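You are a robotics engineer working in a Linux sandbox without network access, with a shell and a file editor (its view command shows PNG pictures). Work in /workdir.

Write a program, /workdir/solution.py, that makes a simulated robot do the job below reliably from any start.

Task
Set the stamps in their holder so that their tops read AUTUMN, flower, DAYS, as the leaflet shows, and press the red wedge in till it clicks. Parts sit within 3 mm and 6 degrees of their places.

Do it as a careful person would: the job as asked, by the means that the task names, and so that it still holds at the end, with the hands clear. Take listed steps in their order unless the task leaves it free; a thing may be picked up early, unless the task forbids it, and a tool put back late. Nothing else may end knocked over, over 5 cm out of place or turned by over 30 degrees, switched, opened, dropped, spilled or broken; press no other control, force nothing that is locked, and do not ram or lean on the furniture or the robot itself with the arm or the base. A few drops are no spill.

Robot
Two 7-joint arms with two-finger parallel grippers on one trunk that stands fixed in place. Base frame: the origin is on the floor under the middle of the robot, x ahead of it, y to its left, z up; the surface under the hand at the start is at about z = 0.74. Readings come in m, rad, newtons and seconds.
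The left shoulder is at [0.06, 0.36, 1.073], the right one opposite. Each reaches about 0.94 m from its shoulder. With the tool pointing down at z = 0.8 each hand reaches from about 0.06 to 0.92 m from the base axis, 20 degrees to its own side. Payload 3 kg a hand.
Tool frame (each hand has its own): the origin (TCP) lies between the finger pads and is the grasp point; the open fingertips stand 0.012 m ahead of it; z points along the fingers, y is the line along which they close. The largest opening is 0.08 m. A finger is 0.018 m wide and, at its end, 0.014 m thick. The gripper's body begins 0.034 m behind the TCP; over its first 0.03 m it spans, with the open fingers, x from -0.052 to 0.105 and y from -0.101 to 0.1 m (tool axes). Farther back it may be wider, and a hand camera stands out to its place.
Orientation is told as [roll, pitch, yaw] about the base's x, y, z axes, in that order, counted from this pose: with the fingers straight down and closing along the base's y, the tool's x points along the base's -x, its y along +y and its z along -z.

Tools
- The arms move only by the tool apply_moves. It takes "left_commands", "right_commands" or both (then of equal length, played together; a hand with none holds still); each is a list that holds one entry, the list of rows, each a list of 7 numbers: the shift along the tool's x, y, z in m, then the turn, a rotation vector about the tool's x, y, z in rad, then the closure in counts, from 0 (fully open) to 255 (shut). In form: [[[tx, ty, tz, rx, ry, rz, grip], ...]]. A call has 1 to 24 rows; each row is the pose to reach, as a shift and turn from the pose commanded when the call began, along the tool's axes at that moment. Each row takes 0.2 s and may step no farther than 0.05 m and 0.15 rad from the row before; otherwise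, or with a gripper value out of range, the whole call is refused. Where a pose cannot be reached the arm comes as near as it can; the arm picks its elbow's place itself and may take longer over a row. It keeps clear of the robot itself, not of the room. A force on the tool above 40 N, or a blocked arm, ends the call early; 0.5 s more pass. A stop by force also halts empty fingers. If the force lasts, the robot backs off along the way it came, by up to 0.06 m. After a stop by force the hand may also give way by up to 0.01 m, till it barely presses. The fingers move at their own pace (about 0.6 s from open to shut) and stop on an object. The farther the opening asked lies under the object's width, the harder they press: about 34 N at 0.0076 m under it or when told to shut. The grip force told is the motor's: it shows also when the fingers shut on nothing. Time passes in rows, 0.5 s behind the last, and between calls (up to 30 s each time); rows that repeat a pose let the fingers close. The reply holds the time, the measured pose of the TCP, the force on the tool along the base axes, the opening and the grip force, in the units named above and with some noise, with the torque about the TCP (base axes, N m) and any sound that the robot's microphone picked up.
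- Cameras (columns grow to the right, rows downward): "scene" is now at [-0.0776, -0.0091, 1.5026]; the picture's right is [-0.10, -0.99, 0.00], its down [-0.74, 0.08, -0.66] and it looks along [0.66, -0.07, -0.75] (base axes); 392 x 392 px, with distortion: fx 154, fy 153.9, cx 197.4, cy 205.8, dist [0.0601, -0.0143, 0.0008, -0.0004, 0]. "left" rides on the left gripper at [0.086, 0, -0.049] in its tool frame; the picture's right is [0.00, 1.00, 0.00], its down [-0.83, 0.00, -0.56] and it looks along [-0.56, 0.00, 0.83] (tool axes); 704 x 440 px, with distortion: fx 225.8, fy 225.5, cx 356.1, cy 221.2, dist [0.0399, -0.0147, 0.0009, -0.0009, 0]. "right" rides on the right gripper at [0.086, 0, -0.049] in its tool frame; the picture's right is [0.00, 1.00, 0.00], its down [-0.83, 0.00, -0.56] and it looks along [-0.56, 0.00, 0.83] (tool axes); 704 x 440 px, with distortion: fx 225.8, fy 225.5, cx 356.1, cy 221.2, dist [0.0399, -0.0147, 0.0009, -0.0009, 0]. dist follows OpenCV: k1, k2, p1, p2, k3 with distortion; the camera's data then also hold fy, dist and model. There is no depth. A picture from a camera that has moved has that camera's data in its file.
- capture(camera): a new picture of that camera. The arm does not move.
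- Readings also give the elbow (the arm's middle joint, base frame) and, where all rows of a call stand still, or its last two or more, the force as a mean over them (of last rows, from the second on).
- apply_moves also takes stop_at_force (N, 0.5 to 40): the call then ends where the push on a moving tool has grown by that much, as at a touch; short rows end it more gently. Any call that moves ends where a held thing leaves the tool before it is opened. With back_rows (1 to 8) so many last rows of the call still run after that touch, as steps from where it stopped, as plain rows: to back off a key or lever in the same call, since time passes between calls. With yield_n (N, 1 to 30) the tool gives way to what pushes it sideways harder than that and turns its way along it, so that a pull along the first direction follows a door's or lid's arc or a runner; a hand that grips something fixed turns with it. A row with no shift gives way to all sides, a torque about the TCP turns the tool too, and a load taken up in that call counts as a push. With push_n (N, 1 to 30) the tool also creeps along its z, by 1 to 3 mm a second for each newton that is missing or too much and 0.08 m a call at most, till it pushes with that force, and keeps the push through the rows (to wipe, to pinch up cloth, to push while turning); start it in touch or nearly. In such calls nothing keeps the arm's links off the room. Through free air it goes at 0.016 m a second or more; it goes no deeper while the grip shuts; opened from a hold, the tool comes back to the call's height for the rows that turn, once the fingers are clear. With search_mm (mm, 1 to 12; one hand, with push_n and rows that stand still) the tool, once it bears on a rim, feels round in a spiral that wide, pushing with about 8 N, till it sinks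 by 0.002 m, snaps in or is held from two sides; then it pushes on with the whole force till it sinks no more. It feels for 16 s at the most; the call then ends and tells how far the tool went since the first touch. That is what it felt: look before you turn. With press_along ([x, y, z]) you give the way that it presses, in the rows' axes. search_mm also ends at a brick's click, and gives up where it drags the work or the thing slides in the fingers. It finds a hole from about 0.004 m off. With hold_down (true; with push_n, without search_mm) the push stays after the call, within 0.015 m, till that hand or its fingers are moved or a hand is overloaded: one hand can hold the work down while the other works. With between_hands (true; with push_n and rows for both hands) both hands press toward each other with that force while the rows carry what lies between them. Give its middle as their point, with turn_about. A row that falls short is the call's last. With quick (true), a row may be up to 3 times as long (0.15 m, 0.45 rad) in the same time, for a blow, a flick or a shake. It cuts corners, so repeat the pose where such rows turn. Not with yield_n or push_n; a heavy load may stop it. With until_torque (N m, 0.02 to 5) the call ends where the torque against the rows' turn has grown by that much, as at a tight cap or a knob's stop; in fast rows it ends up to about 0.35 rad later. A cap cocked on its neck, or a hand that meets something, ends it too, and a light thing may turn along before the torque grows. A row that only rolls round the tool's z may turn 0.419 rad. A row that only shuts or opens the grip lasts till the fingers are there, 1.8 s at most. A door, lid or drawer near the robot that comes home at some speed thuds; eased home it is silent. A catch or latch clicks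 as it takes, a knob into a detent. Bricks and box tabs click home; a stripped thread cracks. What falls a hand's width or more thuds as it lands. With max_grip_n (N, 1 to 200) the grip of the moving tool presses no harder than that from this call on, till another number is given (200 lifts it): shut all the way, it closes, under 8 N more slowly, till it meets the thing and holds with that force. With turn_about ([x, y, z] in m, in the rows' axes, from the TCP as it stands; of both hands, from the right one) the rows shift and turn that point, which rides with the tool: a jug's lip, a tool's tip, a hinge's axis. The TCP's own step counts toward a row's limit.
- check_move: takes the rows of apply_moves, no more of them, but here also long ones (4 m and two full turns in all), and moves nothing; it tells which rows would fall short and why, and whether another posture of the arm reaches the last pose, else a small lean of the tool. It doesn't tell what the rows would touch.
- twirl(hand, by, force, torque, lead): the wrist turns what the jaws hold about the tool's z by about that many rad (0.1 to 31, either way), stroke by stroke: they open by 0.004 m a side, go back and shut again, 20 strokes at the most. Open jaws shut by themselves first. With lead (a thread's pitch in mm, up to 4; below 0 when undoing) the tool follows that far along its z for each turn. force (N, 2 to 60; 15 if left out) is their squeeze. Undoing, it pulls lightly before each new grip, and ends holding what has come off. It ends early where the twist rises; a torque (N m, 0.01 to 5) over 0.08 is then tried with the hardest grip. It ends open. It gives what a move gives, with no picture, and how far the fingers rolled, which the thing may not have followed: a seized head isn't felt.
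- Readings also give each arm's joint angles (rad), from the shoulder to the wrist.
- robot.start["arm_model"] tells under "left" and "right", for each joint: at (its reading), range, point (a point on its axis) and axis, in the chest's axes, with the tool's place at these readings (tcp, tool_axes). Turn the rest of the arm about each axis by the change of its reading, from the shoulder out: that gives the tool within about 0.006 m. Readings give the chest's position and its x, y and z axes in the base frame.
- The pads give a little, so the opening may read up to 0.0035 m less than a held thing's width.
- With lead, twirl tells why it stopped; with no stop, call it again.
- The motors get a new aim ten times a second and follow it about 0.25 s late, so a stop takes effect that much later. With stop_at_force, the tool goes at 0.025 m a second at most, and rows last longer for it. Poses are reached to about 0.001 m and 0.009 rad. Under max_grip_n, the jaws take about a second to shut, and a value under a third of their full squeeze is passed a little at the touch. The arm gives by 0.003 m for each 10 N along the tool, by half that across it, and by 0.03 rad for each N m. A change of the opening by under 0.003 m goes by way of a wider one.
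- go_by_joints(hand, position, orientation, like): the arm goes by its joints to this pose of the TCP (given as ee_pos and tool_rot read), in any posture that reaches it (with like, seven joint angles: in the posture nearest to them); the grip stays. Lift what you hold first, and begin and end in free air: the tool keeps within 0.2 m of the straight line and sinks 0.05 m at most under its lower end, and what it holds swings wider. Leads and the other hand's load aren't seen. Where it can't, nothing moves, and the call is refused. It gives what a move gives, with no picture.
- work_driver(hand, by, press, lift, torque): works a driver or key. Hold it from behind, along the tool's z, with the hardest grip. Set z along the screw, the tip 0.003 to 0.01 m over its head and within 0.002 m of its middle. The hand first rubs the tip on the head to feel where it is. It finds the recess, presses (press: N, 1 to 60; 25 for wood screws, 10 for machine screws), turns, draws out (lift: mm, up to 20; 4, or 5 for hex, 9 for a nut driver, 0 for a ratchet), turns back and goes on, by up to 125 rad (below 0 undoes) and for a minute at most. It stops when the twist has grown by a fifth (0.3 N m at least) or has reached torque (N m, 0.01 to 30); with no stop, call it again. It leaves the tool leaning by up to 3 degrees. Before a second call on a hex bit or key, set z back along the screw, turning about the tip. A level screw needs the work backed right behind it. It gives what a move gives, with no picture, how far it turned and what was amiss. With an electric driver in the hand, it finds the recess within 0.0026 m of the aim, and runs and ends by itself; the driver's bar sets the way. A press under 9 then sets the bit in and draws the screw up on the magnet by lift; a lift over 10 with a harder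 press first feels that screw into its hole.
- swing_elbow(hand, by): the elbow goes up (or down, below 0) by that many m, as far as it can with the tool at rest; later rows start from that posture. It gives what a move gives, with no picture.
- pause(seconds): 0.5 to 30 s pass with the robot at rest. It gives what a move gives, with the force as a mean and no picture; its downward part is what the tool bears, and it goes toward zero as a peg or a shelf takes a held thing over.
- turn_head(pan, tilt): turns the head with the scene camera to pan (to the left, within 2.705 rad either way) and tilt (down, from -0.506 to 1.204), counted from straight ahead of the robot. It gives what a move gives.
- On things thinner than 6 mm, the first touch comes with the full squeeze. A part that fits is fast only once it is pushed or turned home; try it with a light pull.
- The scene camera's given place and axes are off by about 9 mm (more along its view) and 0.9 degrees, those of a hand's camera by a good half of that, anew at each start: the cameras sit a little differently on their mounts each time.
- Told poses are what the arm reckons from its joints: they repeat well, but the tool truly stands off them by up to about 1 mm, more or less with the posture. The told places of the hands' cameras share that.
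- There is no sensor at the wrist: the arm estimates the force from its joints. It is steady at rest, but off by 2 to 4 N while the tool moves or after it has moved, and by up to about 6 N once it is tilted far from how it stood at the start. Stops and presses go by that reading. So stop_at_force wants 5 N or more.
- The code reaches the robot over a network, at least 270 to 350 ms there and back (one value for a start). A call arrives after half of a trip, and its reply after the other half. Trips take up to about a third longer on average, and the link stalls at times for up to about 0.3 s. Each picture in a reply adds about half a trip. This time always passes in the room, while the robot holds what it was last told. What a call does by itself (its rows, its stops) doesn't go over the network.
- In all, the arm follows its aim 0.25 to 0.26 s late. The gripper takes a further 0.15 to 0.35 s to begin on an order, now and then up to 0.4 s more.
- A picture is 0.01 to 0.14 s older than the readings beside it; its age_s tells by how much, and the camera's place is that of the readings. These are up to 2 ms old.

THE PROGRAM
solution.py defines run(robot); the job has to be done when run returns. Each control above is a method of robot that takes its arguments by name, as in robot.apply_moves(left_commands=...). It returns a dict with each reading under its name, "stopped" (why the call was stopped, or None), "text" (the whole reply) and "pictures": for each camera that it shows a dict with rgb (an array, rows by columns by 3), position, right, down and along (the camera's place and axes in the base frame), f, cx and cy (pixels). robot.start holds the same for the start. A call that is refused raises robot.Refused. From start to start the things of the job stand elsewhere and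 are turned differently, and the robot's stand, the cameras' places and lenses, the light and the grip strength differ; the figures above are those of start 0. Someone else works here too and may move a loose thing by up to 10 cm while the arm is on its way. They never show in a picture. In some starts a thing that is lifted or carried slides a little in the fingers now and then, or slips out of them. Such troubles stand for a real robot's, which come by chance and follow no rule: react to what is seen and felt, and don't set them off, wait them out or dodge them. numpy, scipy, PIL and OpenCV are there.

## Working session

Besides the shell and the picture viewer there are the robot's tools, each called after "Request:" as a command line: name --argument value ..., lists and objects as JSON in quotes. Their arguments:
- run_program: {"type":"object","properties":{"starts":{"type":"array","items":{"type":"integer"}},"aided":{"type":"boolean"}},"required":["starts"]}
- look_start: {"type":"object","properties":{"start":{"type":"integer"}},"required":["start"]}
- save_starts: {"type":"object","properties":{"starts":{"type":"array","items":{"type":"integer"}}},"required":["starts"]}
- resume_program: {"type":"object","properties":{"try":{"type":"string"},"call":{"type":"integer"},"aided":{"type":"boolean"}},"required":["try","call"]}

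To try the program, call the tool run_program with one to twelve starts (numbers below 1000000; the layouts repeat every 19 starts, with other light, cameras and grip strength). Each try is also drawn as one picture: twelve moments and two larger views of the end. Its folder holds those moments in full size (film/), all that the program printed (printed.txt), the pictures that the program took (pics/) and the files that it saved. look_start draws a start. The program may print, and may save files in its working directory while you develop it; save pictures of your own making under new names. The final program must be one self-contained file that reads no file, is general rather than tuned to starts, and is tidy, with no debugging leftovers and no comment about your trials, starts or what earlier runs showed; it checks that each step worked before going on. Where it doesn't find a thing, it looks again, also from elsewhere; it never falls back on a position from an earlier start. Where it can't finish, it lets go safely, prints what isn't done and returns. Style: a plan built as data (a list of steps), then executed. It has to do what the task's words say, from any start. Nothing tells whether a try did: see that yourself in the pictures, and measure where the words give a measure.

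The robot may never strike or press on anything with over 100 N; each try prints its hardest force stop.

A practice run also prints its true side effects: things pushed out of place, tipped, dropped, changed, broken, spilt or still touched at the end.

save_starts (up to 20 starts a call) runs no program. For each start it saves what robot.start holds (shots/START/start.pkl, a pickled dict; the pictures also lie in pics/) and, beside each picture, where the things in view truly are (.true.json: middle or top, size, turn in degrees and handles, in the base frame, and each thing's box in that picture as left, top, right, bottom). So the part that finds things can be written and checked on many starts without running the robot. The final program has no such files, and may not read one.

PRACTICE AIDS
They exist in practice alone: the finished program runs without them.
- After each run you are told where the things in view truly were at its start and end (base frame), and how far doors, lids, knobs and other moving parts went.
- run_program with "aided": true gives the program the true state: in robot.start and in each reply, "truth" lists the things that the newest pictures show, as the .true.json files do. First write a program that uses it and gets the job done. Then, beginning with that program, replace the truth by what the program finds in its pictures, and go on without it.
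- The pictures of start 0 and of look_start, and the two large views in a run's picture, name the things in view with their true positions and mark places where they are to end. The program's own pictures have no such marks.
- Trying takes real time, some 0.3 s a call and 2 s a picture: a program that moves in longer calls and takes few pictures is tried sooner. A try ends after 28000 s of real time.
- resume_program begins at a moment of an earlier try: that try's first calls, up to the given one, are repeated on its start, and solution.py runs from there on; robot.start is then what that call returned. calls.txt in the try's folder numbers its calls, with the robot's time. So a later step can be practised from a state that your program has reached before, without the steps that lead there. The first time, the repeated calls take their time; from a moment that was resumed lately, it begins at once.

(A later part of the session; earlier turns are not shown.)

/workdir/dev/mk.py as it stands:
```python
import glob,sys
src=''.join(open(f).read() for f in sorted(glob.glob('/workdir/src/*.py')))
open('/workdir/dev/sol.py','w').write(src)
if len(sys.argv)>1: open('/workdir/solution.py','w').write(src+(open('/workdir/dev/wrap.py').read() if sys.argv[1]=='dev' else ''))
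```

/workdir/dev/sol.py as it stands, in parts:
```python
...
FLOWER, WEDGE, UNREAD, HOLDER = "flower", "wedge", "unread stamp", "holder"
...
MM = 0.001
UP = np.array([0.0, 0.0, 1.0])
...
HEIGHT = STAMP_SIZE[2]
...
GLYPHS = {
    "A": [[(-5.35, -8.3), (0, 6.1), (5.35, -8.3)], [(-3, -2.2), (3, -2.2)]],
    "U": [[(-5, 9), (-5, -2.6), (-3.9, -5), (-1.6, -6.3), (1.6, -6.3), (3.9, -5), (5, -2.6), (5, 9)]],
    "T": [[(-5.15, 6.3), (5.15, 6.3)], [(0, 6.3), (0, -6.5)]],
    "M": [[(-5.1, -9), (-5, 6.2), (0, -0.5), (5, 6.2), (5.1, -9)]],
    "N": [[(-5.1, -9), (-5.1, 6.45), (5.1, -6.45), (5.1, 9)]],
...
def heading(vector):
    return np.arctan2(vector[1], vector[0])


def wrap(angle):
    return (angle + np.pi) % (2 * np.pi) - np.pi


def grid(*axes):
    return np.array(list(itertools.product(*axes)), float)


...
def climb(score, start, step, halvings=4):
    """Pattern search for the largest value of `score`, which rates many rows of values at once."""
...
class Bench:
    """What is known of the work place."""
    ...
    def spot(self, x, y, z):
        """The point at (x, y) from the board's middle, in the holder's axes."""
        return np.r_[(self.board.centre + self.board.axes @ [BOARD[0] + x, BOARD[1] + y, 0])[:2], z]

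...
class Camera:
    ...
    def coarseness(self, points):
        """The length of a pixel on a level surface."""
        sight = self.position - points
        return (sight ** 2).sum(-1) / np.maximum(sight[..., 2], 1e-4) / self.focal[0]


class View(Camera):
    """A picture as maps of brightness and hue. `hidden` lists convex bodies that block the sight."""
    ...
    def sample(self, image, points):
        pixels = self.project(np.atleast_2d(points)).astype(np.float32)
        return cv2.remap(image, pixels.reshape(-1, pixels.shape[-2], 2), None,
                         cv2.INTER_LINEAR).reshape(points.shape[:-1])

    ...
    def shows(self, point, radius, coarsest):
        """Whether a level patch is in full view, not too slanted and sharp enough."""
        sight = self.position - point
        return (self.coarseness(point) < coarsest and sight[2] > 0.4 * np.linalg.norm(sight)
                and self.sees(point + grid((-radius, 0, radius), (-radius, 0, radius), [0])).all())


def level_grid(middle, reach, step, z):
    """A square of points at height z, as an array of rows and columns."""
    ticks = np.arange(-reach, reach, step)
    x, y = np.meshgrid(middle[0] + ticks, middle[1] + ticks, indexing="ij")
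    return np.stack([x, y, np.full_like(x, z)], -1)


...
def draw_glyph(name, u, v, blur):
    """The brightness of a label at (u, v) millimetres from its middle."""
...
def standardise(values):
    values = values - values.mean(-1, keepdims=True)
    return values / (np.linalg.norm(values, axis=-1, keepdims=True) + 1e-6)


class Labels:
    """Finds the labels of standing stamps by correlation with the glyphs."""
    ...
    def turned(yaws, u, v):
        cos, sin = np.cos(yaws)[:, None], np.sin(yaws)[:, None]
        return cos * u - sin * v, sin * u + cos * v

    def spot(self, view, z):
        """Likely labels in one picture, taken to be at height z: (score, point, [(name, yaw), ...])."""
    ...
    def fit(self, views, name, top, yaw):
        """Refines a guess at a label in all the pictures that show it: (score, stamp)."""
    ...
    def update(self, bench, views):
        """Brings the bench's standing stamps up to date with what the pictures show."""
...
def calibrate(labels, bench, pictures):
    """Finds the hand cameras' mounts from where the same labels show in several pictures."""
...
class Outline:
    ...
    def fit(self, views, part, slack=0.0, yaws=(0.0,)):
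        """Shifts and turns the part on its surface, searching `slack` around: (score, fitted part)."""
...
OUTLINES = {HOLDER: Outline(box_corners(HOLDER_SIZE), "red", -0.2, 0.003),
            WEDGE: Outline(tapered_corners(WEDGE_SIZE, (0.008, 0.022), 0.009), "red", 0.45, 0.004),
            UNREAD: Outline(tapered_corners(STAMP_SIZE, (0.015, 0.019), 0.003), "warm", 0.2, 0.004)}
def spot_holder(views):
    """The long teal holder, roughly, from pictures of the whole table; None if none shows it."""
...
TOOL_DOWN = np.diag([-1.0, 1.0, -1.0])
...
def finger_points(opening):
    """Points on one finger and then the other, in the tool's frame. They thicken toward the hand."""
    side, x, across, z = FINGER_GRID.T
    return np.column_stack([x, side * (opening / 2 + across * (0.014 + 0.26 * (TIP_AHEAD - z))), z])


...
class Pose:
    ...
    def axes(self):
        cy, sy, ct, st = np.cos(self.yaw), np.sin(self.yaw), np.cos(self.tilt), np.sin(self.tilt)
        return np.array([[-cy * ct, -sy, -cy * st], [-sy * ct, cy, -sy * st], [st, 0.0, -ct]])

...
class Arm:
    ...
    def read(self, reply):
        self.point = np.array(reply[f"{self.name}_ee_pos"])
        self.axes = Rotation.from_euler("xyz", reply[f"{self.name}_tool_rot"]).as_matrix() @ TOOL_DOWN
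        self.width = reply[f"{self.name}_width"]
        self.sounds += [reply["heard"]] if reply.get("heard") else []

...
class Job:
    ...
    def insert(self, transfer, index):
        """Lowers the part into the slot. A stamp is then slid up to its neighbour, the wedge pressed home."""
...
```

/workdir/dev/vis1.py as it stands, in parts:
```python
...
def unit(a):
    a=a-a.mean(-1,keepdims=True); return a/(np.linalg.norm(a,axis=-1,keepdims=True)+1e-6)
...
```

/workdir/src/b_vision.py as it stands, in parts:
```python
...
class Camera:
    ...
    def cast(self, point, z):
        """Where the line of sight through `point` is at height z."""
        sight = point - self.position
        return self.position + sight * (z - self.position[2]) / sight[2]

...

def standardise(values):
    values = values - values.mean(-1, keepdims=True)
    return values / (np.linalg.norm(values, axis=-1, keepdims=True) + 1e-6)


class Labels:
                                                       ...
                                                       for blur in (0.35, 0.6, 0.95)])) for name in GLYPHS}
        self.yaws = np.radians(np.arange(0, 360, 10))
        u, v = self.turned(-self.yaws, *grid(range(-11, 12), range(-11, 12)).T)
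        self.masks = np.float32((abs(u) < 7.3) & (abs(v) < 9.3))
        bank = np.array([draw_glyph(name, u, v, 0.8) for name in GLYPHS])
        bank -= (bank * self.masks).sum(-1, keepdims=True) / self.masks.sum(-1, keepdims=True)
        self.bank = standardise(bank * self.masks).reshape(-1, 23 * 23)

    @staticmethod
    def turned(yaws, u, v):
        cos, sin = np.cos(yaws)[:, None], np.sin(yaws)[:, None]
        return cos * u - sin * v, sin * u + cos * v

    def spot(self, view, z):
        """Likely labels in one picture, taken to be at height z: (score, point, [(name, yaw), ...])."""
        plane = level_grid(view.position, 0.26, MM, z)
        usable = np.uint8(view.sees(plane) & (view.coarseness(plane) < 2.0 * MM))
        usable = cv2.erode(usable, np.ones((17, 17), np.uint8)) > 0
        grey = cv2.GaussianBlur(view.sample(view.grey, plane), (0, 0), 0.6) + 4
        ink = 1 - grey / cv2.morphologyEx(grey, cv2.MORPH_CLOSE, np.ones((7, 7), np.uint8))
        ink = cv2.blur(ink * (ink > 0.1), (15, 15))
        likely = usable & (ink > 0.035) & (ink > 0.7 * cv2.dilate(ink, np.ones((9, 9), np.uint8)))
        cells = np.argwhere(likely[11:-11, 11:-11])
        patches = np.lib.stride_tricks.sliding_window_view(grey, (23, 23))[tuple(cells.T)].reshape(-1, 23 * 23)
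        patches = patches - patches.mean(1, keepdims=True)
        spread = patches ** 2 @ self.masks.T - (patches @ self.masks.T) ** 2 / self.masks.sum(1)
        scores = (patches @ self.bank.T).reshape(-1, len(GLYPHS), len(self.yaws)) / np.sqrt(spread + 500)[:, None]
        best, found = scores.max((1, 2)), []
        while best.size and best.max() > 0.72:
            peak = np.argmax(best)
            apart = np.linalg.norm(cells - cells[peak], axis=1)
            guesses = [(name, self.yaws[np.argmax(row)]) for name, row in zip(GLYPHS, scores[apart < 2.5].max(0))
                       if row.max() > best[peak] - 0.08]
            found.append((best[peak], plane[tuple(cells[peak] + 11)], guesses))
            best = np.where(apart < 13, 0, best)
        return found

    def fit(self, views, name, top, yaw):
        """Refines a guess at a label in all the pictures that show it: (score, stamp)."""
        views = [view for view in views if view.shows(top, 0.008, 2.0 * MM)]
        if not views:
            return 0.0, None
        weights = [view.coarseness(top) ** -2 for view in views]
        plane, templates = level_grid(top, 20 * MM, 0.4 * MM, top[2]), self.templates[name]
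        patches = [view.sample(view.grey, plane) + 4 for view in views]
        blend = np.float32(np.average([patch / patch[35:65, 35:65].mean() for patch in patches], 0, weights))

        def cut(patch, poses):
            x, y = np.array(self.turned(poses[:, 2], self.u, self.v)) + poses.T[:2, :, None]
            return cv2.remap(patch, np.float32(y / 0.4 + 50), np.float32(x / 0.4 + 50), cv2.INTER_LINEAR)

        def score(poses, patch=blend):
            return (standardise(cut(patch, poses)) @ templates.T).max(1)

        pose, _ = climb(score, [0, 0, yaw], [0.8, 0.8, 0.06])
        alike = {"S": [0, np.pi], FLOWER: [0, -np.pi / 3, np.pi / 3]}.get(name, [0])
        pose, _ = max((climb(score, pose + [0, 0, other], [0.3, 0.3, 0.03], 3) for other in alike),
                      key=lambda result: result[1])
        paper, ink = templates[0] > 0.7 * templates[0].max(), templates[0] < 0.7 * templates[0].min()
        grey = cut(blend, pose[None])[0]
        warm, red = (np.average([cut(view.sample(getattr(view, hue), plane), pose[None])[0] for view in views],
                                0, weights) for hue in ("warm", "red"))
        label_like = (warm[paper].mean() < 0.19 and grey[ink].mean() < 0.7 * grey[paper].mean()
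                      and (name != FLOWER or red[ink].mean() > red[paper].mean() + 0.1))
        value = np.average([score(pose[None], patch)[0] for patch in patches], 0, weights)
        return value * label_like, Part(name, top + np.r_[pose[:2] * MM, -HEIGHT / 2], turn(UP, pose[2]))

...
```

```bash
cd /workdir && n=$(grep -n "put \[588.1, -148.5, 792.0\] 150/0" runs/007_start18/log.txt | head -1 | cut -d: -f1); sed -n "$((n-12)),$((n+32))p" runs/007_start18/log.txt | cut -c1-230
```

```text
  choose U [588.2, -148.1, 776.0] yaw -149 up 1 [true U err [-0.8, 0.9, 0.0] yaw -149.0 tilt 0] -> spot right pick [588.2, -148.1, 792.0] 121/0 put [588.1, -148.5, 792.0] 180/0 w0.018 cost 0.5
    #122 201s r n1 p[587.5, -147.8, 847.9] r[0.0, 0.0, 121.0] f[0.8, -0.5, -0.9] w32.2 q4,7=2.11,-1.248 
    #123 204s r n12 F p[588.1, -147.8, 791.6] r[0.0, 0.0, 121.0] f[1.8, 0.6, 0.8] w32.2 q4,7=2.077,-1.183 
    #124 206s r n1 p[588.0, -147.8, 791.5] r[0.0, 0.0, 121.0] f[1.6, -0.1, 1.1] w17.4 q4,7=2.077,-1.183 
    #125 209s r n13 p[588.6, -148.9, 848.5] r[0.0, -0.0, 180.0] f[2.2, 0.8, 1.1] w17.4 q4,7=2.089,-2.194 
    #126 213s r n13 F p[588.1, -149.1, 791.8] r[0.0, -0.0, -180.0] f[1.7, 0.1, 1.9] w17.4 q4,7=2.056,-2.136 {'stopped': 'touch'}
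    #127 214s r n1 p[588.1, -148.0, 791.6] r[-0.0, -0.0, -180.0] f[1.6, 0.4, 1.2] w27.4 q4,7=2.058,-2.14 
    #128 216s r n2 p[587.9, -149.1, 847.7] r[-0.0, 0.0, -180.0] f[1.7, 0.9, -1.7] w27.4 q4,7=2.096,-2.199 
  seated 3: None
ADVANCE 3 U
    #129 CHECK left hand would fall short: row 2, 3, 4 (row 2: the arm would meet the other arm; short by 0.076 m and 0.175 rad; no clear posture reaches the last pose from here; it does with the tool turned by [-0.
    #130 CHECK left hand would fall short: row 2, 3, 4 (row 2: the arm would meet the other arm; short by 0.059 m and 0.14 rad; no clear posture reaches the last pose from here; it does with the tool turned by [-0.3
  choose U [588.1, -148.5, 776.0] yaw -90 up 1 [true U err [-0.9, -0.5, 0.0] yaw -90.0 tilt 0] -> spot right pick [588.1, -148.5, 792.0] 180/0 put [588.1, -148.5, 792.0] 150/0 w0.018 cost 0.5
    #133 218s r n1 p[587.9, -148.7, 847.5] r[0.0, -0.0, -180.0] f[1.4, 0.7, -0.8] w32.2 q4,7=2.091,-2.196 
    #134 219s r n1 p[587.9, -148.7, 847.5] r[0.0, -0.0, -180.0] f[1.5, 0.6, -0.8] w32.2 q4,7=2.091,-2.196 
    #135 pic 24 {'camera': 'right'}
  choose U [588.5, -147.8, 776.0] yaw -90 up 1 [true U err [-0.5, 0.2, 0.0] yaw -90.0 tilt 0] -> spot right pick [588.5, -148.8, 792.0] 90/0 put [588.9, -149.0, 792.0] 150/0 w0.022 cost 0.6
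    #138 222s r n1 p[587.8, -148.6, 848.0] r[0.0, -0.0, -180.0] f[0.9, 1.0, -0.3] w36.4 q4,7=2.091,-2.196 
    #139 226s r n12 p[588.3, -148.7, 847.9] r[0.0, -0.0, 90.0] f[1.6, 1.2, 1.4] w36.4 q4,7=2.119,-0.782 
    #140 pic 25 {'camera': 'right'}
  seated 3: None
ADVANCE 3 U
    #141 229s r n8 p[699.3, -391.7, 830.5] r[0.0, 0.0, 143.0] f[0.6, 0.1, 0.3] w36.4 q4,7=1.813,-2.082 
    #142 pic 26 {'camera': 'right'}
    #143 232s r n12 p[678.9, -393.4, 830.0] r[-0.0, -0.0, 52.0] f[2.0, 0.0, 0.1] w36.4 q4,7=1.93,-0.634 
    #144 pic 27 {'camera': 'right'}
    #145 236s r n12 p[676.6, -373.1, 829.8] r[0.0, -0.0, -38.0] f[1.9, -0.9, 0.7] w36.4 q4,7=1.958,0.794 
    #146 pic 28 {'camera': 'right'}
  inspected unread stamp -> unread stamp [687.6, -382.2, 749.0] yaw -37 up 0 [true flower err [-0.4, -0.2, 0.0] yaw 134.0 tilt 90]
    #147 CHECK right hand would fall short: row 3, 4, 5 (row 3: joint 2, 7 at its end (1 is at the shoulder); short by 0.003 m and 1.065 rad; another posture of the arm reaches the last pose)
    #148 CHECK right hand would fall short: row 3, 4, 5 (row 3: joint 2, 7 at its end (1 is at the shoulder); short by 0.003 m and 1.065 rad; another posture of the arm reaches the last pose)
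    #149 CHECK right hand would fall short: row 3, 4, 5 (row 3: joint 2, 7 at its end (1 is at the shoulder); short by 0.003 m and 1.065 rad; another posture of the arm reaches the last pose)
    #150 CHECK right hand would fall short: row 3, 4, 5 (row 3: joint 2, 7 at its end (1 is at the shoulder); short by 0.003 m and 1.065 rad; another posture of the arm reaches the last pose)
    #151 CHECK right hand would fall short: row 3, 4, 5 (row 3: joint 2, 7 at its end (1 is at the shoulder); short by 0.003 m and 1.065 rad; another posture of the arm reaches the last pose)
    #152 CHECK right hand would fall short: row 3, 4, 5 (row 3: joint 2, 7 at its end (1 is at the shoulder); short by 0.003 m and 1.065 rad; another posture of the arm reaches the last pose)
    #153 CHECK right hand would fall short: row 3, 4, 5 (row 3: joint 2, 7 at its end (1 is at the shoulder); short by 0.003 m and 1.065 rad; another posture of the arm reaches the last pose)
    #154 CHECK right hand would fall short: row 3, 4, 5 (row 3: joint 2, 7 at its end (1 is at the shoulder); short by 0.003 m and 1.065 rad; another posture of the arm reaches the last pose)
    #155 CHECK right hand would fall short: row 3, 4, 5 (row 3: joint 2, 7 at its end (1 is at the shoulder); short by 0.003 m and 1.065 rad; another posture of the arm reaches the last pose)
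    #156 CHECK right hand would fall short: row 3, 4, 5 (row 3: joint 2, 7 at its end (1 is at the shoulder); short by 0.003 m and 1.065 rad; another posture of the arm reaches the last pose)
  choose unread stamp [687.6, -382.2, 749.0] yaw -37 up 0 [true flower err [-0.4, -0.2, 0.0] yaw 134.0 tilt 90] -> spot right pick [687.6, -382.2, 755.0] -37/0 put [588.1, -148.5, 773.0] -30/0 w0.022 cost 4.1
    #159 245s r n3 p[687.5, -382.2, 811.3] r[0.0, 0.0, -37.0] f[2.0, -0.1, 1.4] w36.4 q4,7=1.897,0.771 
    #160 pic 29 {'camera': 'right'}
  choose unread stamp [687.6, -382.2, 749.0] yaw -37 up 0 [true flower err [-0.4, -0.2, 0.0] yaw 134.0 tilt 90] -> spot right pick [698.0, -390.0, 758.0] -37/40 put [580.3, -148.5, 790.4] 0/-45 w0.022 cost 3.4
    #163 249s r n10 p[698.3, -390.0, 810.4] r[0.0, 40.0, -37.0] f[-0.3, 1.0, 2.8] w36.4 q4,7=1.115,0.543 
    #164 pic 30 {'camera': 'right'}
```

```bash
cd /workdir && ls runs/007_start18/pics | grep -E "^(135|140|134|139)"; cat dev/mp.py; python3 - <<'E'
from PIL import Image
import glob
fs=[f for f in sorted(glob.glob('runs/007_start18/pics/*_right.png')) if f.split('/')[-1][:3] in ('135','140')]
print(fs)
ims=[Image.open(f) for f in fs]
W=Image.new('RGB',(704*len(ims),440))
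for i,m in enumerate(ims): W.paste(m,(704*i,0))
W.save('v/t1.png')
E
```

```text
import sys,cv2,numpy as np,pickle
# mp.py out scale cols crop(x0,x1,y0,y1 in rotated picture | -) files
out=sys.argv[1]; sc=float(sys.argv[2]); cols=int(sys.argv[3]); cr=sys.argv[4]
ims=[]
for f in sys.argv[5:]:
    if f.endswith('.pkl'):
        d=pickle.load(open(f,'rb')); im=list(d['pictures'].values())[0]['rgb'][:,:,::-1]
    else: im=cv2.imread(f)
    im=im[::-1,::-1]
    if cr!='-':
        a,b,c,e=map(int,cr.split(',')); im=im[c:e,a:b]
    im=cv2.resize(im,None,fx=sc,fy=sc,interpolation=cv2.INTER_CUBIC); cv2.putText(im,f.split('/')[-1],(4,14),0,.5,(0,255,255)); ims.append(im)
while len(ims)%cols: ims.append(np.zeros_like(ims[0]))
cv2.imwrite(out,np.vstack([np.hstack(ims[i:i+cols]) for i in range(0,len(ims),cols)]))
[]Traceback (most recent call last):
    fh = fp.fileno()
         ^^^^^^^^^
AttributeError: '_idat' object has no attribute 'fileno'

During handling of the above exception, another exception occurred:

Traceback (most recent call last):
  File "<stdin>", line 8, in <module>
ValueError: cannot write empty image
```

View /workdir/v/t1.png

```text
The path /workdir/v/t1.png does not exist. Please provide a valid path.
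```

```bash
cd /workdir && ls runs/007_start18/pics/*.png | sed 's#.*/##' | tr '\n' ' ' | cut -c1-700; echo; sed -n 1,5p runs/007_start18/calls.txt; grep -n -i capture runs/007_start18/calls.txt | sed -n 22,27p
```

```text
000_left.png 000_right.png 000_scene.png 004_left.png 006_left.png 008_left.png 011_left.png 014_left.png 016_left.png 022_right.png 024_right.png 027_right.png 029_right.png 032_right.png 034_right.png 044_left.png 052_left.png 068_left.png 074_left.png 083_left.png 091_left.png 097_left.png 105_left.png 119_left.png 126_right.png 145_right.png 162_right.png 168_right.png 170_right.png 173_right.png 175_right.png 190_right.png 194_right.png 209_right.png 211_right.png 213_right.png 215_right.png 231_right.png 245_right.png 247_right.png 249_right.png 251_right.png 257_right.png 262_right.png 276_right.png 278_right.png 280_right.png 282_right.png 288_right.png 301_right.png 303_right.png 30

1 3.4 s apply_moves
2 5.2 s apply_moves
3 5.5 s capture
4 7.5 s apply_moves
5 7.8 s capture
102:102 175.1 s capture
119:119 199.2 s capture
135:135 219.8 s capture
140:140 225.9 s capture
142:142 228.8 s capture
144:144 232.7 s capture
```

```bash
cd /workdir && python3 dev/mp.py v/t1.png 1.0 2 - runs/007_start18/pics/162_right.png runs/007_start18/pics/168_right.png
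```

```text
(no output)
```

View /workdir/v/t1.png

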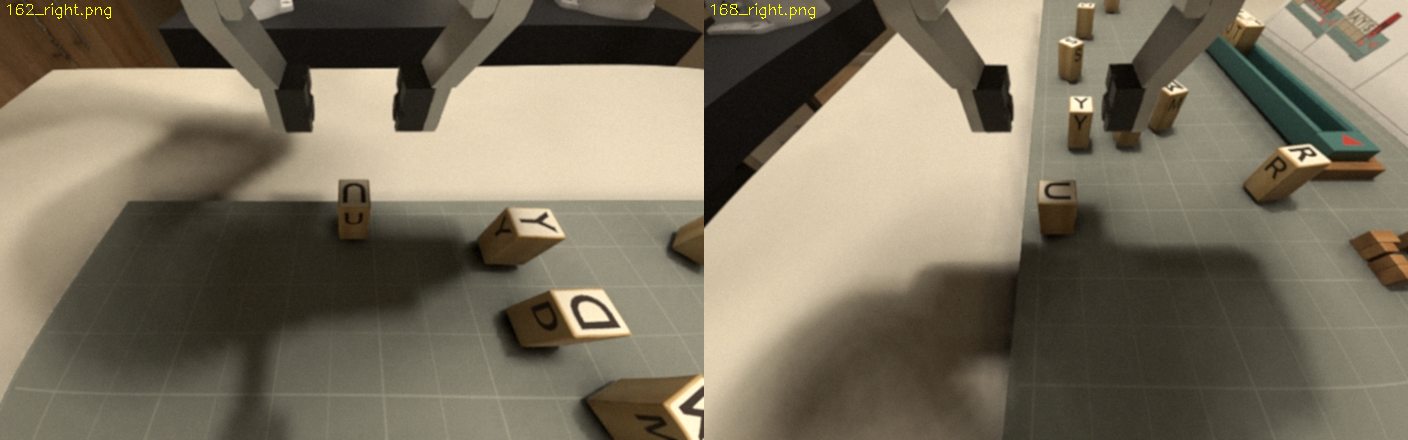

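```bash
cd /workdir && cat > dev/rp.py <<'E'
import sys, pickle, glob, numpy as np, cv2
sys.path.insert(0,'/workdir/dev')
from sol import *
def nm(t): return "wedge" if "wedge" in t else "flower" if "flower" in t else "holder" if "holder" in t else t[7].upper()
def load(run):
    """list of dict(n, hand, pic, hidden, truth, width)"""
    rec=pickle.load(open(f'/workdir/runs/{run}/rec.pkl','rb'))
    files=[f for f in sorted(glob.glob(f'/workdir/runs/{run}/pics/*.png'),key=lambda f:int(f.split('/')[-1].split('_')[0])) if not f.split('/')[-1].startswith('000')]
    out=[]; k=0; state={}
    for n,(m,kw,rep) in enumerate(rec):
        state.update({a:b for a,b in rep.items() if a.startswith(('left_','right_'))})
        if m=='capture':
            h=kw['camera']; pic=dict(rep['pictures'][h]); pic['rgb']=cv2.imread(files[k])[:,:,::-1]; f=files[k]; k+=1
            if h=='scene': continue
            p=np.array(state[h+'_ee_pos']); ax=Rotation.from_euler("xyz",state[h+'_tool_rot']).as_matrix()@TOOL_DOWN
            hid=[p+b@ax.T for b in np.split(finger_points(state[h+'_width']),2)]
            out.append(dict(n=n,hand=h,pic=pic,hidden=hid,truth=rep.get('truth'),width=state[h+'_width'],file=f,point=p,axes=ax))
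    return rec,out
def setup(run,count=12):
    rec,P=load(run)
    st=rec[0][2]; pics={}
    for c,p in st['pictures'].items():
        p=dict(p); p['rgb']=cv2.imread(f'/workdir/runs/{run}/pics/000_{c}.png')[:,:,::-1]; pics[c]=p
    bench=Bench(spot_holder([View(p) for p in pics.values()])); L=Labels()
    S=[(p['hand'],p['pic'],p['hidden']) for p in P[:count]]
    views=[View(b,hidden=c) for a,b,c in S]
    bench.board=bench.holder=OUTLINES[HOLDER].fit(views,bench.holder,0.03,(-0.05,0,0.05))[1]
    mounts=calibrate(L,bench,S)
    for p in P: p['view']=View(p['pic'],mounts[p['hand']],p['hidden'])
    bench.board=bench.holder=OUTLINES[HOLDER].fit([p['view'] for p in P[:count]],bench.holder,0.006)[1]
    return rec,P,bench,L
E
python3 dev/mk.py; cat > /tmp/t.py <<'E'
import sys; sys.path.insert(0,'/workdir/dev')
from rp import *
rec,P,bench,L=setup('007_start18')
for p in P:
  if p['n'] in (135,140):
    v=p['view']; top=np.array([0.5885,-0.1478,0.794])
    print(p['n'],v.shows(top,0.013,1.3*MM),v.coarseness(top))
    s,f=L.fit([v],'U',top,-np.pi/2); print(s,f and f.centre)
    g=top+grid((-.003,0,.003),(-0.002,0.002),[0]); print('warm',v.sample(v.warm,g).round(2),'grey',v.sample(v.grey,g).round())
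    print([(round(float(s),2),pt.round(3),g[0][0]) for s,pt,g in L.spot(v,0.794)])
E
python3 /tmp/t.py
```

```text
135 True 0.0007402258129603656
0.852486252784729 [ 0.5884 -0.1478  0.776 ]
warm [0.06 0.06 0.08 0.09 0.1  0.11] grey [93. 94. 82. 81. 75. 75.]
[(0.91, array([ 0.65 , -0.057,  0.794]), 'D'), (0.87, array([ 0.608, -0.058,  0.794]), 'Y'), (0.79, array([ 0.588, -0.148,  0.794]), 'U')]
140 True 0.0007546583705030131
0.7862535715103149 [ 0.5885 -0.1475  0.776 ]
warm [0.03 0.04 0.05 0.05 0.05 0.06] grey [120. 134. 113. 120. 103. 104.]
[(0.9, array([ 0.607, -0.058,  0.794]), 'Y'), (0.83, array([ 0.605, -0.082,  0.794]), 'A')]
```

```bash
cd /workdir && cat > /tmp/t.py <<'E'
import sys; sys.path.insert(0,'/workdir/dev')
from rp import *
rec,P,bench,L=setup('007_start18')
ims=[]
for p in P:
  if p['n'] in (135,140,119):
    v=p['view']; top=np.array([0.5885,-0.1478,0.794])
    pl=level_grid(top,0.016,0.0001,0.794); g=v.sample(v.grey,pl); ims.append(np.clip(g/g.max()*255,0,255))
cv2.imwrite('v/t1.png',np.hstack(ims))
E
python3 /tmp/t.py
```

```text
[ WARN:0@4.894] global loadsave.cpp:1063 imwrite_ Unsupported depth image for selected encoder is fallbacked to CV_8U.
```

View /workdir/v/t1.png

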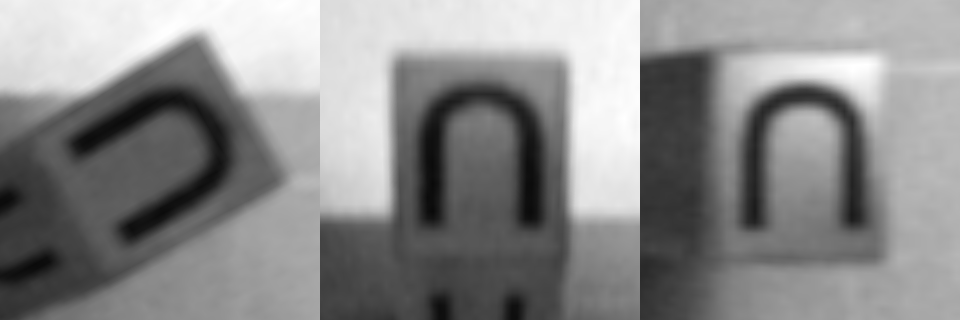

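```bash
cd /workdir && nproc && cat > dev/u5.py <<'E'
import sys; sys.path.insert(0,'/workdir/dev')
from rp import *
from multiprocessing import Pool
def one(run):
    rec,P,bench,L=setup(run); out=[]
    for p in P:
        v=p['view']
        for t in p['truth'] or []:
            n=nm(t['name'])
            if 'stamp' not in t['name'] or n not in GLYPHS or t['tilt']>3: continue
            top=np.array(t['centre'])+UP*HEIGHT/2
            if not v.shows(top,0.013,1.6*MM): continue
            s,f=L.fit([v],n,top,np.radians(t['yaw']))
            pl=level_grid(f.top,20*MM,0.4*MM,top[2])
            out.append((run,p['n'],n,s,float(v.coarseness(top)),heading(f.axes[:,0]),v.sample(v.grey,pl)+4,f.top-top))
    return out
if __name__=='__main__':
    with Pool(4) as p: R=sum(p.map(one,['007_start0','007_start1','007_start18','007_start7']),[])
    pickle.dump(R,open('/tmp/labels.pkl','wb')); s=np.array([r[3] for r in R]); print(len(R),np.percentile(s,[0,1,2,5,10,25,50]).round(2))
E
python3 dev/u5.py
```

```text
2multiprocessing.pool.RemoteTraceback: 
"""
Traceback (most recent call last):
  File "/workdir/dev/u5.py", line 5, in one
    rec,P,bench,L=setup(run); out=[]
                  ~~~~~^^^^^
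  File "/workdir/dev/rp.py", line 29, in setup
    for p in P: p['view']=View(p['pic'],mounts[p['hand']],p['hidden'])
                                        ~~~~~~^^^^^^^^^^^
TypeError: 'NoneType' object is not subscriptable
"""

The above exception was the direct cause of the following exception:

Traceback (most recent call last):
  File "/workdir/dev/u5.py", line 18, in <module>
    with Pool(4) as p: R=sum(p.map(one,['007_start0','007_start1','007_start18','007_start7']),[])
                             ~~~~~^^^^^^^^^^^^^^^^^^^^^^^^^^^^^^^^^^^^^^^^^^^^^^^^^^^^^^^^^^^^
TypeError: 'NoneType' object is not subscriptable
```

```bash
cd /workdir && for r in 0 1 18 7; do echo $r $(ls runs/007_start$r/pics/*.png | wc -l) $(grep -c capture runs/007_start$r/calls.txt) $(grep -n STOCK runs/007_start$r/log.txt | head -1 | cut -c1-60); done; ls runs/007_start7/pics/*.png | sed 's#.*/##' | tr '\n' ' '; tail -3 runs/007_start0/log.txt | cut -c1-200;  tail -3 runs/007_start1/log.txt | cut -c1-200
```

```text
0 33 30 59:STOCK holder [755.7, -21.3, 768.5] yaw -90 up 1 [true hol
1 15 12 28:STOCK holder [756.1, -18.6, 768.5] yaw -90 up 1 [true hol
18 75 72 28:STOCK holder [805.8, 30.7, 768.5] yaw -90 up 1 [true hold
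7 74 71 28:STOCK holder [754.9, 79.8, 768.5] yaw -90 up 1 [true hold
000_left.png 000_right.png 000_scene.png 004_left.png 006_left.png 009_left.png 011_left.png 014_left.png 016_left.png 021_right.png 024_right.png 026_right.png 029_right.png 031_right.png 034_right.png 044_left.png 062_left.png 071_left.png 078_left.png 084_left.png 101_left.png 118_left.png 126_left.png 133_left.png 138_left.png 146_left.png 153_left.png 158_left.png 166_left.png 173_left.png 178_left.png 186_left.png 193_left.png 198_left.png 206_left.png 212_left.png 218_left.png 225_left.png 232_left.png 237_left.png 252_left.png 260_left.png 267_left.png 269_left.png 271_left.png 273_left.png 275_left.png 283_left.png 297_left.png 301_left.png 315_left.png 318_left.png 320_left.png 326_left.png 334_left.png 340_left.png 345_left.png 354_left.png 360_left.png 365_left.png 381_left.png 389_left.png 395_left.png 398_right.png 400_right.png 403_right.png 408_right.png 422_right.png 424_right.png 426_right.png 428_right.png 434_right.png 441_right.png 447_right.png     #109 CHECK right hand would fall short: row 2 (row 2: the arm would meet the other arm; short by 0.011 m and 0.017 rad; another posture of the arm reaches the last pose)
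    #111 CHECK right hand would fall short: row 3, 4 (row 3: the arm would meet the other arm; short by 0.049 m and 1.239 rad; no clear posture reaches the last pose from here; it does with the tool t
END real 229 cpu 24
    #41 CHECK left hand would fall short: row 2, 3 (row 2: the arm would meet the other arm; short by 0.14 m and 0.314 rad; no clear posture reaches the last pose from here; it does with the tool turn
    #43 CHECK left hand would fall short: row 1, 2 (row 1: the arm would meet the other arm; short by 0.141 m and 0.105 rad; no clear posture reaches the last pose from here; it does with the tool tur
END real 83 cpu 11
```

```bash
cd /workdir && cat > /tmp/t.py <<'E'
import sys; sys.path.insert(0,'/workdir/dev')
from rp import *
rec,P=load('007_start0'); L=Labels()
for p in P[:26]:
    v=View(p['pic'],hidden=p['hidden']); o=[]
    for _,pt,g in L.spot(v,0.794):
        s,f=max((L.fit([v],n,pt,y) for n,y in g),key=lambda f:f[0]); o.append(f"{g[0][0]}{_:.2f}/{s:.2f}")
    print(p['n'],p['hand'][0],' '.join(o))
E
python3 /tmp/t.py; python3 dev/mp.py v/t1.png 0.7 3 - $(ls runs/007_start0/pics/*.png | sed -n 4,9p)
```

```text
3 l E0.96/0.98 D0.96/0.98 A0.75/0.77 flower0.74/0.00
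5 l A0.96/0.98 E0.92/0.98 M0.92/0.97 R0.79/0.00 A0.75/0.79 S0.74/0.76 T0.73/0.73 flower0.72/0.00 flower0.72/0.00
7 l A0.85/0.89 T0.81/0.00 A0.77/0.00 A0.73/0.73 E0.73/0.73
9 l A0.89/0.94 flower0.78/0.00 T0.73/0.75
11 l D0.89/0.97 T0.78/0.00 flower0.76/0.00
13 l E0.95/0.97 D0.95/0.97 A0.83/0.00 A0.73/0.75
17 r E0.76/0.75
19 r R0.99/0.99 S0.96/0.98 U0.85/0.88 flower0.82/0.00 A0.82/0.00 E0.76/0.76 A0.74/0.79 S0.74/0.73 A0.73/0.76 A0.72/0.71
21 r R0.96/0.98 U0.94/0.97 S0.93/0.98 Y0.88/0.92 flower0.82/0.00 flower0.81/0.00 A0.78/0.00 A0.75/0.76 flower0.75/0.00 A0.74/0.00 A0.74/0.77 T0.73/0.76 T0.72/0.75
23 r T0.92/0.98 A0.76/0.80
25 r T0.98/0.99 Y0.95/0.98 R0.95/0.98 S0.91/0.96 A0.77/0.00 T0.73/0.75 T0.72/0.76
27 r T0.97/0.98 R0.95/0.99 flower0.72/0.00
31 l A0.99/0.99 M0.97/0.97 E0.97/0.98
33 l 
35 l D0.92/0.93 A0.80/0.80
37 l A0.97/0.98 D0.95/0.98 E0.95/0.98
39 l R0.96/0.99 T0.94/0.98 A0.82/0.85
41 l A0.96/0.97 M0.94/0.98 E0.87/0.89 A0.78/0.79 E0.77/0.75 E0.76/0.75 S0.76/0.76 S0.76/0.75 A0.74/0.00 T0.74/0.75 A0.73/0.72
43 l A0.97/0.98 D0.89/0.94 A0.84/0.00 A0.83/0.85 T0.83/0.00 flower0.76/0.00 A0.75/0.78
46 r flower0.80/0.00 R0.78/0.77 T0.72/0.74 T0.72/0.74
48 r A0.74/0.77
50 r T0.72/0.74
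52 r T0.99/1.00 A0.97/0.99 R0.92/0.99 A0.73/0.00
54 r T0.97/0.99 R0.96/0.98 flower0.78/0.00 A0.77/0.00 A0.77/0.76 U0.73/0.00 A0.72/0.75
56 r U0.99/0.99 Y0.95/0.98 R0.92/0.97 S0.84/0.87 A0.82/0.00 A0.80/0.75 A0.79/0.00 S0.78/0.75 E0.78/0.76 flower0.77/0.00 E0.77/0.76 A0.76/0.77 A0.73/0.74 A0.73/0.72
58 r R0.97/0.98 A0.94/0.97 T0.92/0.95 A0.84/0.87
```

View /workdir/v/t1.png

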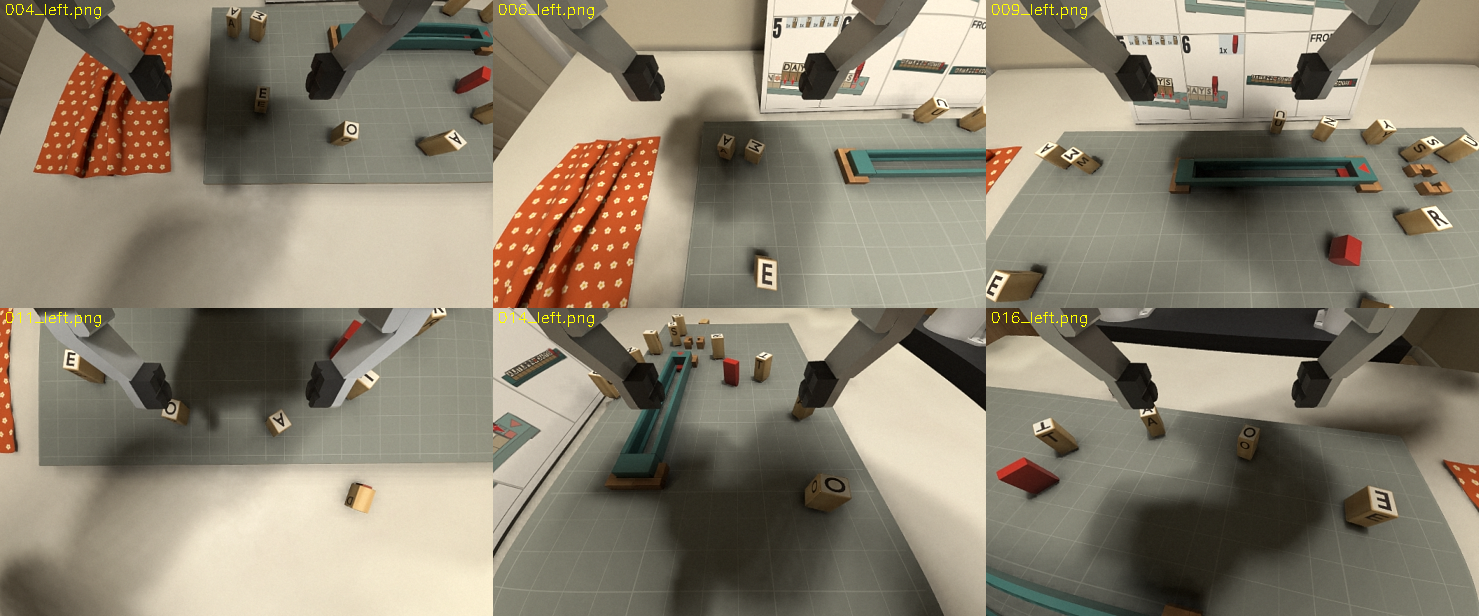

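```bash
cd /workdir && python3 - <<'E'
s=open('dev/rp.py').read()
s=s.replace("def setup(run,count=12):\n","def setup(run):\n    count=open(f'/workdir/runs/{run}/log.txt').read().split('STOCK')[0].count(' pic ')\n")
open('dev/rp.py','w').write(s)
E
sed -i 's/Pool(4)/Pool(2)/' dev/u5.py; python3 dev/u5.py; cat > dev/u6.py <<'E'
import sys; sys.path.insert(0,'/workdir/dev')
from rp import *
R=pickle.load(open('/tmp/labels.pkl','rb')); L=Labels(); u,v=L.u,L.v
def basis(k): 
    cols=[u*0+1,u,v,u*v,u*u,v*v][:k]; return np.linalg.qr(np.array(cols).T)[0]
def cut(patch,poses):
    x,y=np.array(L.turned(poses[:,2],u,v))+poses.T[:2,:,None]
    return cv2.remap(patch,np.float32(y/0.4+50),np.float32(x/0.4+50),cv2.INTER_LINEAR)
raw={n:np.vstack([draw_glyph(n,u[None],v[None],b) for b in (0.35,0.6,0.95)]) for n in GLYPHS}
def mk(k,f):
    B=basis(k); fl=lambda a:standardise(a-(a@B)@B.T); T={n:fl(t) for n,t in raw.items()}
    return lambda n,c:(fl(f(c))@T[n].T).max(1)
def ratio(k):
    C=np.array([u*0+1,u,v,u*v,u*u,v*v][:k]).T; P={n:np.linalg.pinv(C*(t[1]>225)[:,None])*(t[1]>225) for n,t in raw.items()}
    return lambda n,c:(standardise(c/np.exp((np.log(c)@P[n].T)@C.T))@L.templates[n].T).max(1)
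V={'plain':mk(1,lambda c:c),'lin':mk(3,lambda c:c),'sqrt lin':mk(3,np.sqrt),'log lin':mk(3,np.log),'sqrt quad':mk(6,np.sqrt),'ratio3':ratio(3),'ratio6':ratio(6)}
R=R[::2]
for name,sc in V.items():
    t=[];w=[]
    for run,n,g,s,c,yaw,patch,off in R:
        t.append(climb(lambda p:sc(g,cut(patch,p)),[0,0,yaw],[.3,.3,.03],2)[1])
        w.append(max(sc(o,cut(patch,grid([0],[0],yaw+np.arange(4)*np.pi/2))).max() for o in GLYPHS if o!=g))
    t=np.array(t);w=np.array(w)
    print(name,'true',np.percentile(t,[0,1,2,5,10,25,50]).round(2),'wrong',np.percentile(w,[50,90,99,100]).round(2),'margin',np.percentile(t-w,[0,1,5]).round(2),flush=True)
print([(R[i][0][4:],R[i][1],R[i][2],round(t[i],2)) for i in np.argsort(t)[:8]])
E
python3 dev/u6.py
```

```text
multiprocessing.pool.RemoteTraceback: 
"""
Traceback (most recent call last):
  File "/workdir/dev/u5.py", line 9, in one
    n=nm(t['name'])
  File "/workdir/dev/rp.py", line 4, in nm
    def nm(t): return "wedge" if "wedge" in t else "flower" if "flower" in t else "holder" if "holder" in t else t[7].upper()
                                                                                                                 ~^^^
IndexError: string index out of range
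"""

The above exception was the direct cause of the following exception:

Traceback (most recent call last):
  File "/workdir/dev/u5.py", line 18, in <module>
    with Pool(2) as p: R=sum(p.map(one,['007_start0','007_start1','007_start18','007_start7']),[])
                             ~~~~~^^^^^^^^^^^^^^^^^^^^^^^^^^^^^^^^^^^^^^^^^^^^^^^^^^^^^^^^^^^^
IndexError: string index out of range
Traceback (most recent call last):
  File "/workdir/dev/u6.py", line 3, in <module>
    R=pickle.load(open('/tmp/labels.pkl','rb')); L=Labels(); u,v=L.u,L.v
                  ~~~~^^^^^^^^^^^^^^^^^^^^^^^^
FileNotFoundError: [Errno 2] No such file or directory: '/tmp/labels.pkl'
```

```bash
cd /workdir && sed -i 's/else t\[7\].upper()/else t[7:8].upper()/' dev/rp.py && python3 dev/u5.py && python3 dev/u6.py
```

```text
398 [0.   0.   0.   0.   0.   0.94 0.98]
plain true [-0.07 -0.01  0.03  0.22  0.46  0.94  0.98] wrong [0.71 0.82 0.86 0.87] margin [-0.28 -0.27 -0.06]
lin true [-0.02  0.14  0.21  0.3   0.47  0.97  0.98] wrong [0.73 0.84 0.87 0.89] margin [-0.28 -0.19 -0.12]
sqrt lin true [-0.02  0.14  0.21  0.3   0.44  0.97  0.98] wrong [0.72 0.83 0.86 0.87] margin [-0.28 -0.21 -0.12]
log lin true [-0.02  0.14  0.21  0.26  0.43  0.95  0.96] wrong [0.71 0.82 0.85 0.86] margin [-0.28 -0.24 -0.14]
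sqrt quad true [0.13 0.21 0.24 0.28 0.39 0.96 0.97] wrong [0.6  0.81 0.85 0.86] margin [-0.14 -0.08 -0.02]
ratio3 true [-0.02  0.09  0.21  0.26  0.46  0.98  0.99] wrong [0.72 0.83 0.86 0.87] margin [-0.34 -0.21 -0.13]
ratio6 true [0.06 0.27 0.3  0.36 0.5  0.98 0.99] wrong [0.67 0.83 0.87 0.88] margin [-0.21 -0.17 -0.02]
[('start7', 394, 'A', np.float64(0.06)), ('start0', 39, 'R', np.float64(0.13)), ('start7', 191, 'R', np.float64(0.27)), ('start18', 21, 'R', np.float64(0.29)), ('start7', 7, 'R', np.float64(0.3)), ('start7', 27, 'R', np.float64(0.31)), ('start0', 43, 'R', np.float64(0.32)), ('start7', 322, 'R', np.float64(0.33))]
```

```bash
cd /workdir && python3 - <<'E'
import sys; sys.path.insert(0,'/workdir/dev')
from rp import *
rec,P=load('007_start7')
print(sorted({t['name'] for p in P for t in p['truth']}))
R=pickle.load(open('/tmp/labels.pkl','rb'))
print([(r[0][9:],r[1],r[2],round(r[3],2)) for r in R if r[3]<0.85 and r[2]!='R'])
E
```

```text
['cloth', 'flower stamp', 'letter a stamp', 'letter d stamp', 'letter e stamp', 'letter m stamp', 'letter n stamp', 'letter o stamp', 'letter r stamp', 'letter s stamp', 'letter t stamp', 'letter u stamp', 'letter y stamp', 'locking wedge', 'stamp holder', 'stamp project board', 'title stamp leaflet']
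[('1', 17, 'U', np.float64(0.74)), ('1', 21, 'S', np.float64(0.68)), ('18', 53, 'A', np.float64(0.84)), ('18', 140, 'U', np.float64(0.79)), ('7', 21, 'M', np.float64(0.83)), ('7', 23, 'Y', np.float64(0.76)), ('7', 184, 'Y', np.float64(0.83)), ('7', 191, 'Y', np.float64(0.81)), ('7', 197, 'Y', np.float64(0.81)), ('7', 285, 'O', np.float64(0.85)), ('7', 303, 'A', np.float64(0.83)), ('7', 381, 'O', np.float64(0.66)), ('7', 394, 'A', np.float64(-0.0)), ('7', 394, 'D', np.float64(0.0)), ('7', 394, 'S', np.float64(0.0)), ('7', 394, 'Y', np.float64(0.0))]
```

```bash
cd /workdir && sed -i "s/if 'stamp' not in t\['name'\] or/if not t['name'].startswith(('letter','flower')) or p['width']<0.023 or/" dev/u5.py && sed -i 's/^R=R\[::2\]//' dev/u6.py && python3 dev/u5.py && python3 dev/u6.py
```

```text
287 [0.66 0.76 0.82 0.86 0.92 0.96 0.98]
plain true [0.66 0.76 0.82 0.86 0.92 0.96 0.98] wrong [0.71 0.83 0.86 0.87] margin [-0.03  0.1   0.12]
lin true [0.9  0.94 0.96 0.97 0.97 0.98 0.99] wrong [0.73 0.85 0.87 0.89] margin [0.09 0.11 0.12]
sqrt lin true [0.92 0.94 0.96 0.96 0.97 0.97 0.98] wrong [0.72 0.83 0.87 0.87] margin [0.1  0.11 0.13]
log lin true [0.92 0.93 0.94 0.94 0.95 0.96 0.97] wrong [0.71 0.82 0.85 0.86] margin [0.11 0.11 0.13]
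sqrt quad true [0.86 0.93 0.94 0.95 0.96 0.97 0.97] wrong [0.64 0.82 0.85 0.86] margin [0.11 0.12 0.14]
ratio3 true [0.91 0.94 0.96 0.97 0.97 0.98 0.99] wrong [0.72 0.84 0.86 0.87] margin [0.11 0.12 0.13]
ratio6 true [0.93 0.96 0.96 0.97 0.98 0.98 0.99] wrong [0.71 0.84 0.87 0.88] margin [0.1  0.11 0.13]
[('start7', 381, 'O', np.float64(0.93)), ('start1', 21, 'S', np.float64(0.93)), ('start7', 399, 'S', np.float64(0.95)), ('start1', 17, 'flower', np.float64(0.96)), ('start7', 387, 'O', np.float64(0.96)), ('start1', 25, 'N', np.float64(0.96)), ('start7', 21, 'M', np.float64(0.96)), ('start7', 7, 'M', np.float64(0.96))]
```

```bash
cd /workdir && python3 - <<'E'
s=open('src/b_vision.py').read()
a=s.index('def standardise(values):'); b=s.index('    @staticmethod\n    def turned')
s=s[:a]+'''def unit(values):
    return values / (np.linalg.norm(values, axis=-1, keepdims=True) + 1e-6)


def standardise(values, shades):
    """Scales rows to unit length, after taking out their mean and the slope that a shadow gives them."""
    for shade in shades:
        values = values - (values * shade).sum(-1, keepdims=True) * shade
    return unit(values)


class Labels:
    """Finds the labels of standing stamps by correlation with the glyphs."""

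    def __init__(self):
        self.u, self.v = grid(np.linspace(-7.2, 7.2, 21), np.linspace(-9, 9, 27)).T
        self.shades = unit(np.array([np.ones_like(self.u), self.u, self.v]))
        self.glyphs = {name: np.vstack([draw_glyph(name, self.u[None], self.v[None], blur)
                                        for blur in (0.35, 0.6, 0.95)]) for name in GLYPHS}
        self.yaws = np.radians(np.arange(0, 360, 10))
        u, v = self.turned(-self.yaws, *grid(range(-11, 12), range(-11, 12)).T)
        self.masks = np.float32((abs(u) < 7.3) & (abs(v) < 9.3))
        self.mask_shades = np.float32(unit(self.masks * [np.ones_like(u), u, v]))
        bank = np.array([draw_glyph(name, u, v, 0.8) for name in GLYPHS])
        self.bank = standardise(bank * self.masks, self.mask_shades).reshape(-1, 23 * 23)

'''+s[b:]
s=s.replace("spread = patches ** 2 @ self.masks.T - (patches @ self.masks.T) ** 2 / self.masks.sum(1)","spread = patches ** 2 @ self.masks.T - sum((patches @ shade.T) ** 2 for shade in self.mask_shades)")
s=s.replace("plane, templates = level_grid(top, 20 * MM, 0.4 * MM, top[2]), self.templates[name]","plane, templates = level_grid(top, 20 * MM, 0.4 * MM, top[2]), standardise(self.glyphs[name], self.shades)")
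s=s.replace("return (standardise(cut(patch, poses)) @ templates.T).max(1)","return (standardise(np.sqrt(cut(patch, poses)), self.shades) @ templates.T).max(1)")
s=s.replace("paper, ink = templates[0] > 0.7 * templates[0].max(), templates[0] < 0.7 * templates[0].min()","paper, ink = self.glyphs[name][0] > 230, self.glyphs[name][0] < 50")
open('src/b_vision.py','w').write(s)
E
python3 dev/mk.py; cat > dev/u7.py <<'E'
import sys; sys.path.insert(0,'/workdir/dev')
from rp import *
from multiprocessing import Pool
def one(run):
    rec,P,bench,L=setup(run); out=[]; false=[]; S=[]
    for p in P:
        v=p['view']
        if p['width']<0.023: continue
        T=[t for t in p['truth'] if t['name'].startswith(('letter','flower')) and t['tilt']<3]
        spots=L.spot(v,0.792)
        for t in T:
            n=nm(t['name']); top=np.array(t['centre'])+UP*HEIGHT/2
            if not v.shows(top,0.013,1.6*MM): continue
            s,f=L.fit([v],n,top,np.radians(t['yaw']))
            sp=[q for q in spots if np.linalg.norm(v.cast(q[1],top[2])-top)<0.004 and n in [g[0] for g in q[2]]]
            out.append((run,p['n'],n,s,sp[0][0] if sp else 0,np.linalg.norm(f.top-top)))
            if n=='S': S.append((run[9:],p['n'],round(float(v.coarseness(top))*1e3,1),round(np.degrees(wrap(heading(f.axes[:,0])-np.radians(t['yaw']))))))
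        for q in spots:
            if not any(np.linalg.norm(v.cast(q[1],t['centre'][2]+HEIGHT/2)[:2]-t['centre'][:2])<0.006 for t in T):
                s,f=max((L.fit([v],n,q[1],y) for n,y in q[2]),key=lambda f:f[0]); false.append((round(s,2),run[9:],p['n'],f and f.name,q[1].round(3).tolist()))
    return out,false,S
if __name__=='__main__':
    with Pool(2) as p: A=p.map(one,sys.argv[1:])
    R=sum((a[0] for a in A),[]); F=sum((a[1] for a in A),[]); S=sum((a[2] for a in A),[])
    print(len(R),'fit',np.percentile([r[3] for r in R],[0,1,2,5,10,50]).round(2),'spot',np.percentile([r[4] for r in R],[0,1,2,5,10,50]).round(2),'err mm',np.percentile([r[5]*1e3 for r in R],[50,90,99]).round(1))
    print(len(F),sorted(F,key=lambda f:-f[0])[:8]); print(len(S),'S; wrong',[s for s in S if abs(s[3])>20])
E
python3 dev/u7.py 007_start0 007_start1 007_start18 007_start7
```

```text
287 fit [0.92 0.94 0.96 0.96 0.97 0.98] spot [0.   0.71 0.88 0.91 0.92 0.96] err mm [1.2 1.9 2.5]
1143 [(np.float64(0.89), '18', 336, 'flower', [0.654, -0.352, 0.792]), (np.float64(0.89), '18', 359, 'flower', [0.654, -0.353, 0.792]), (np.float64(0.88), '0', 7, 'A', [0.748, -0.127, 0.792]), (np.float64(0.88), '0', 39, 'A', [0.743, -0.127, 0.792]), (np.float64(0.88), '18', 7, 'flower', [0.798, -0.075, 0.792]), (np.float64(0.88), '18', 290, 'flower', [0.655, -0.352, 0.792]), (np.float64(0.88), '7', 350, 'flower', [0.753, -0.025, 0.792]), (np.float64(0.87), '0', 58, 'flower', [0.73, 0.054, 0.792])]
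25 S; wrong []
```

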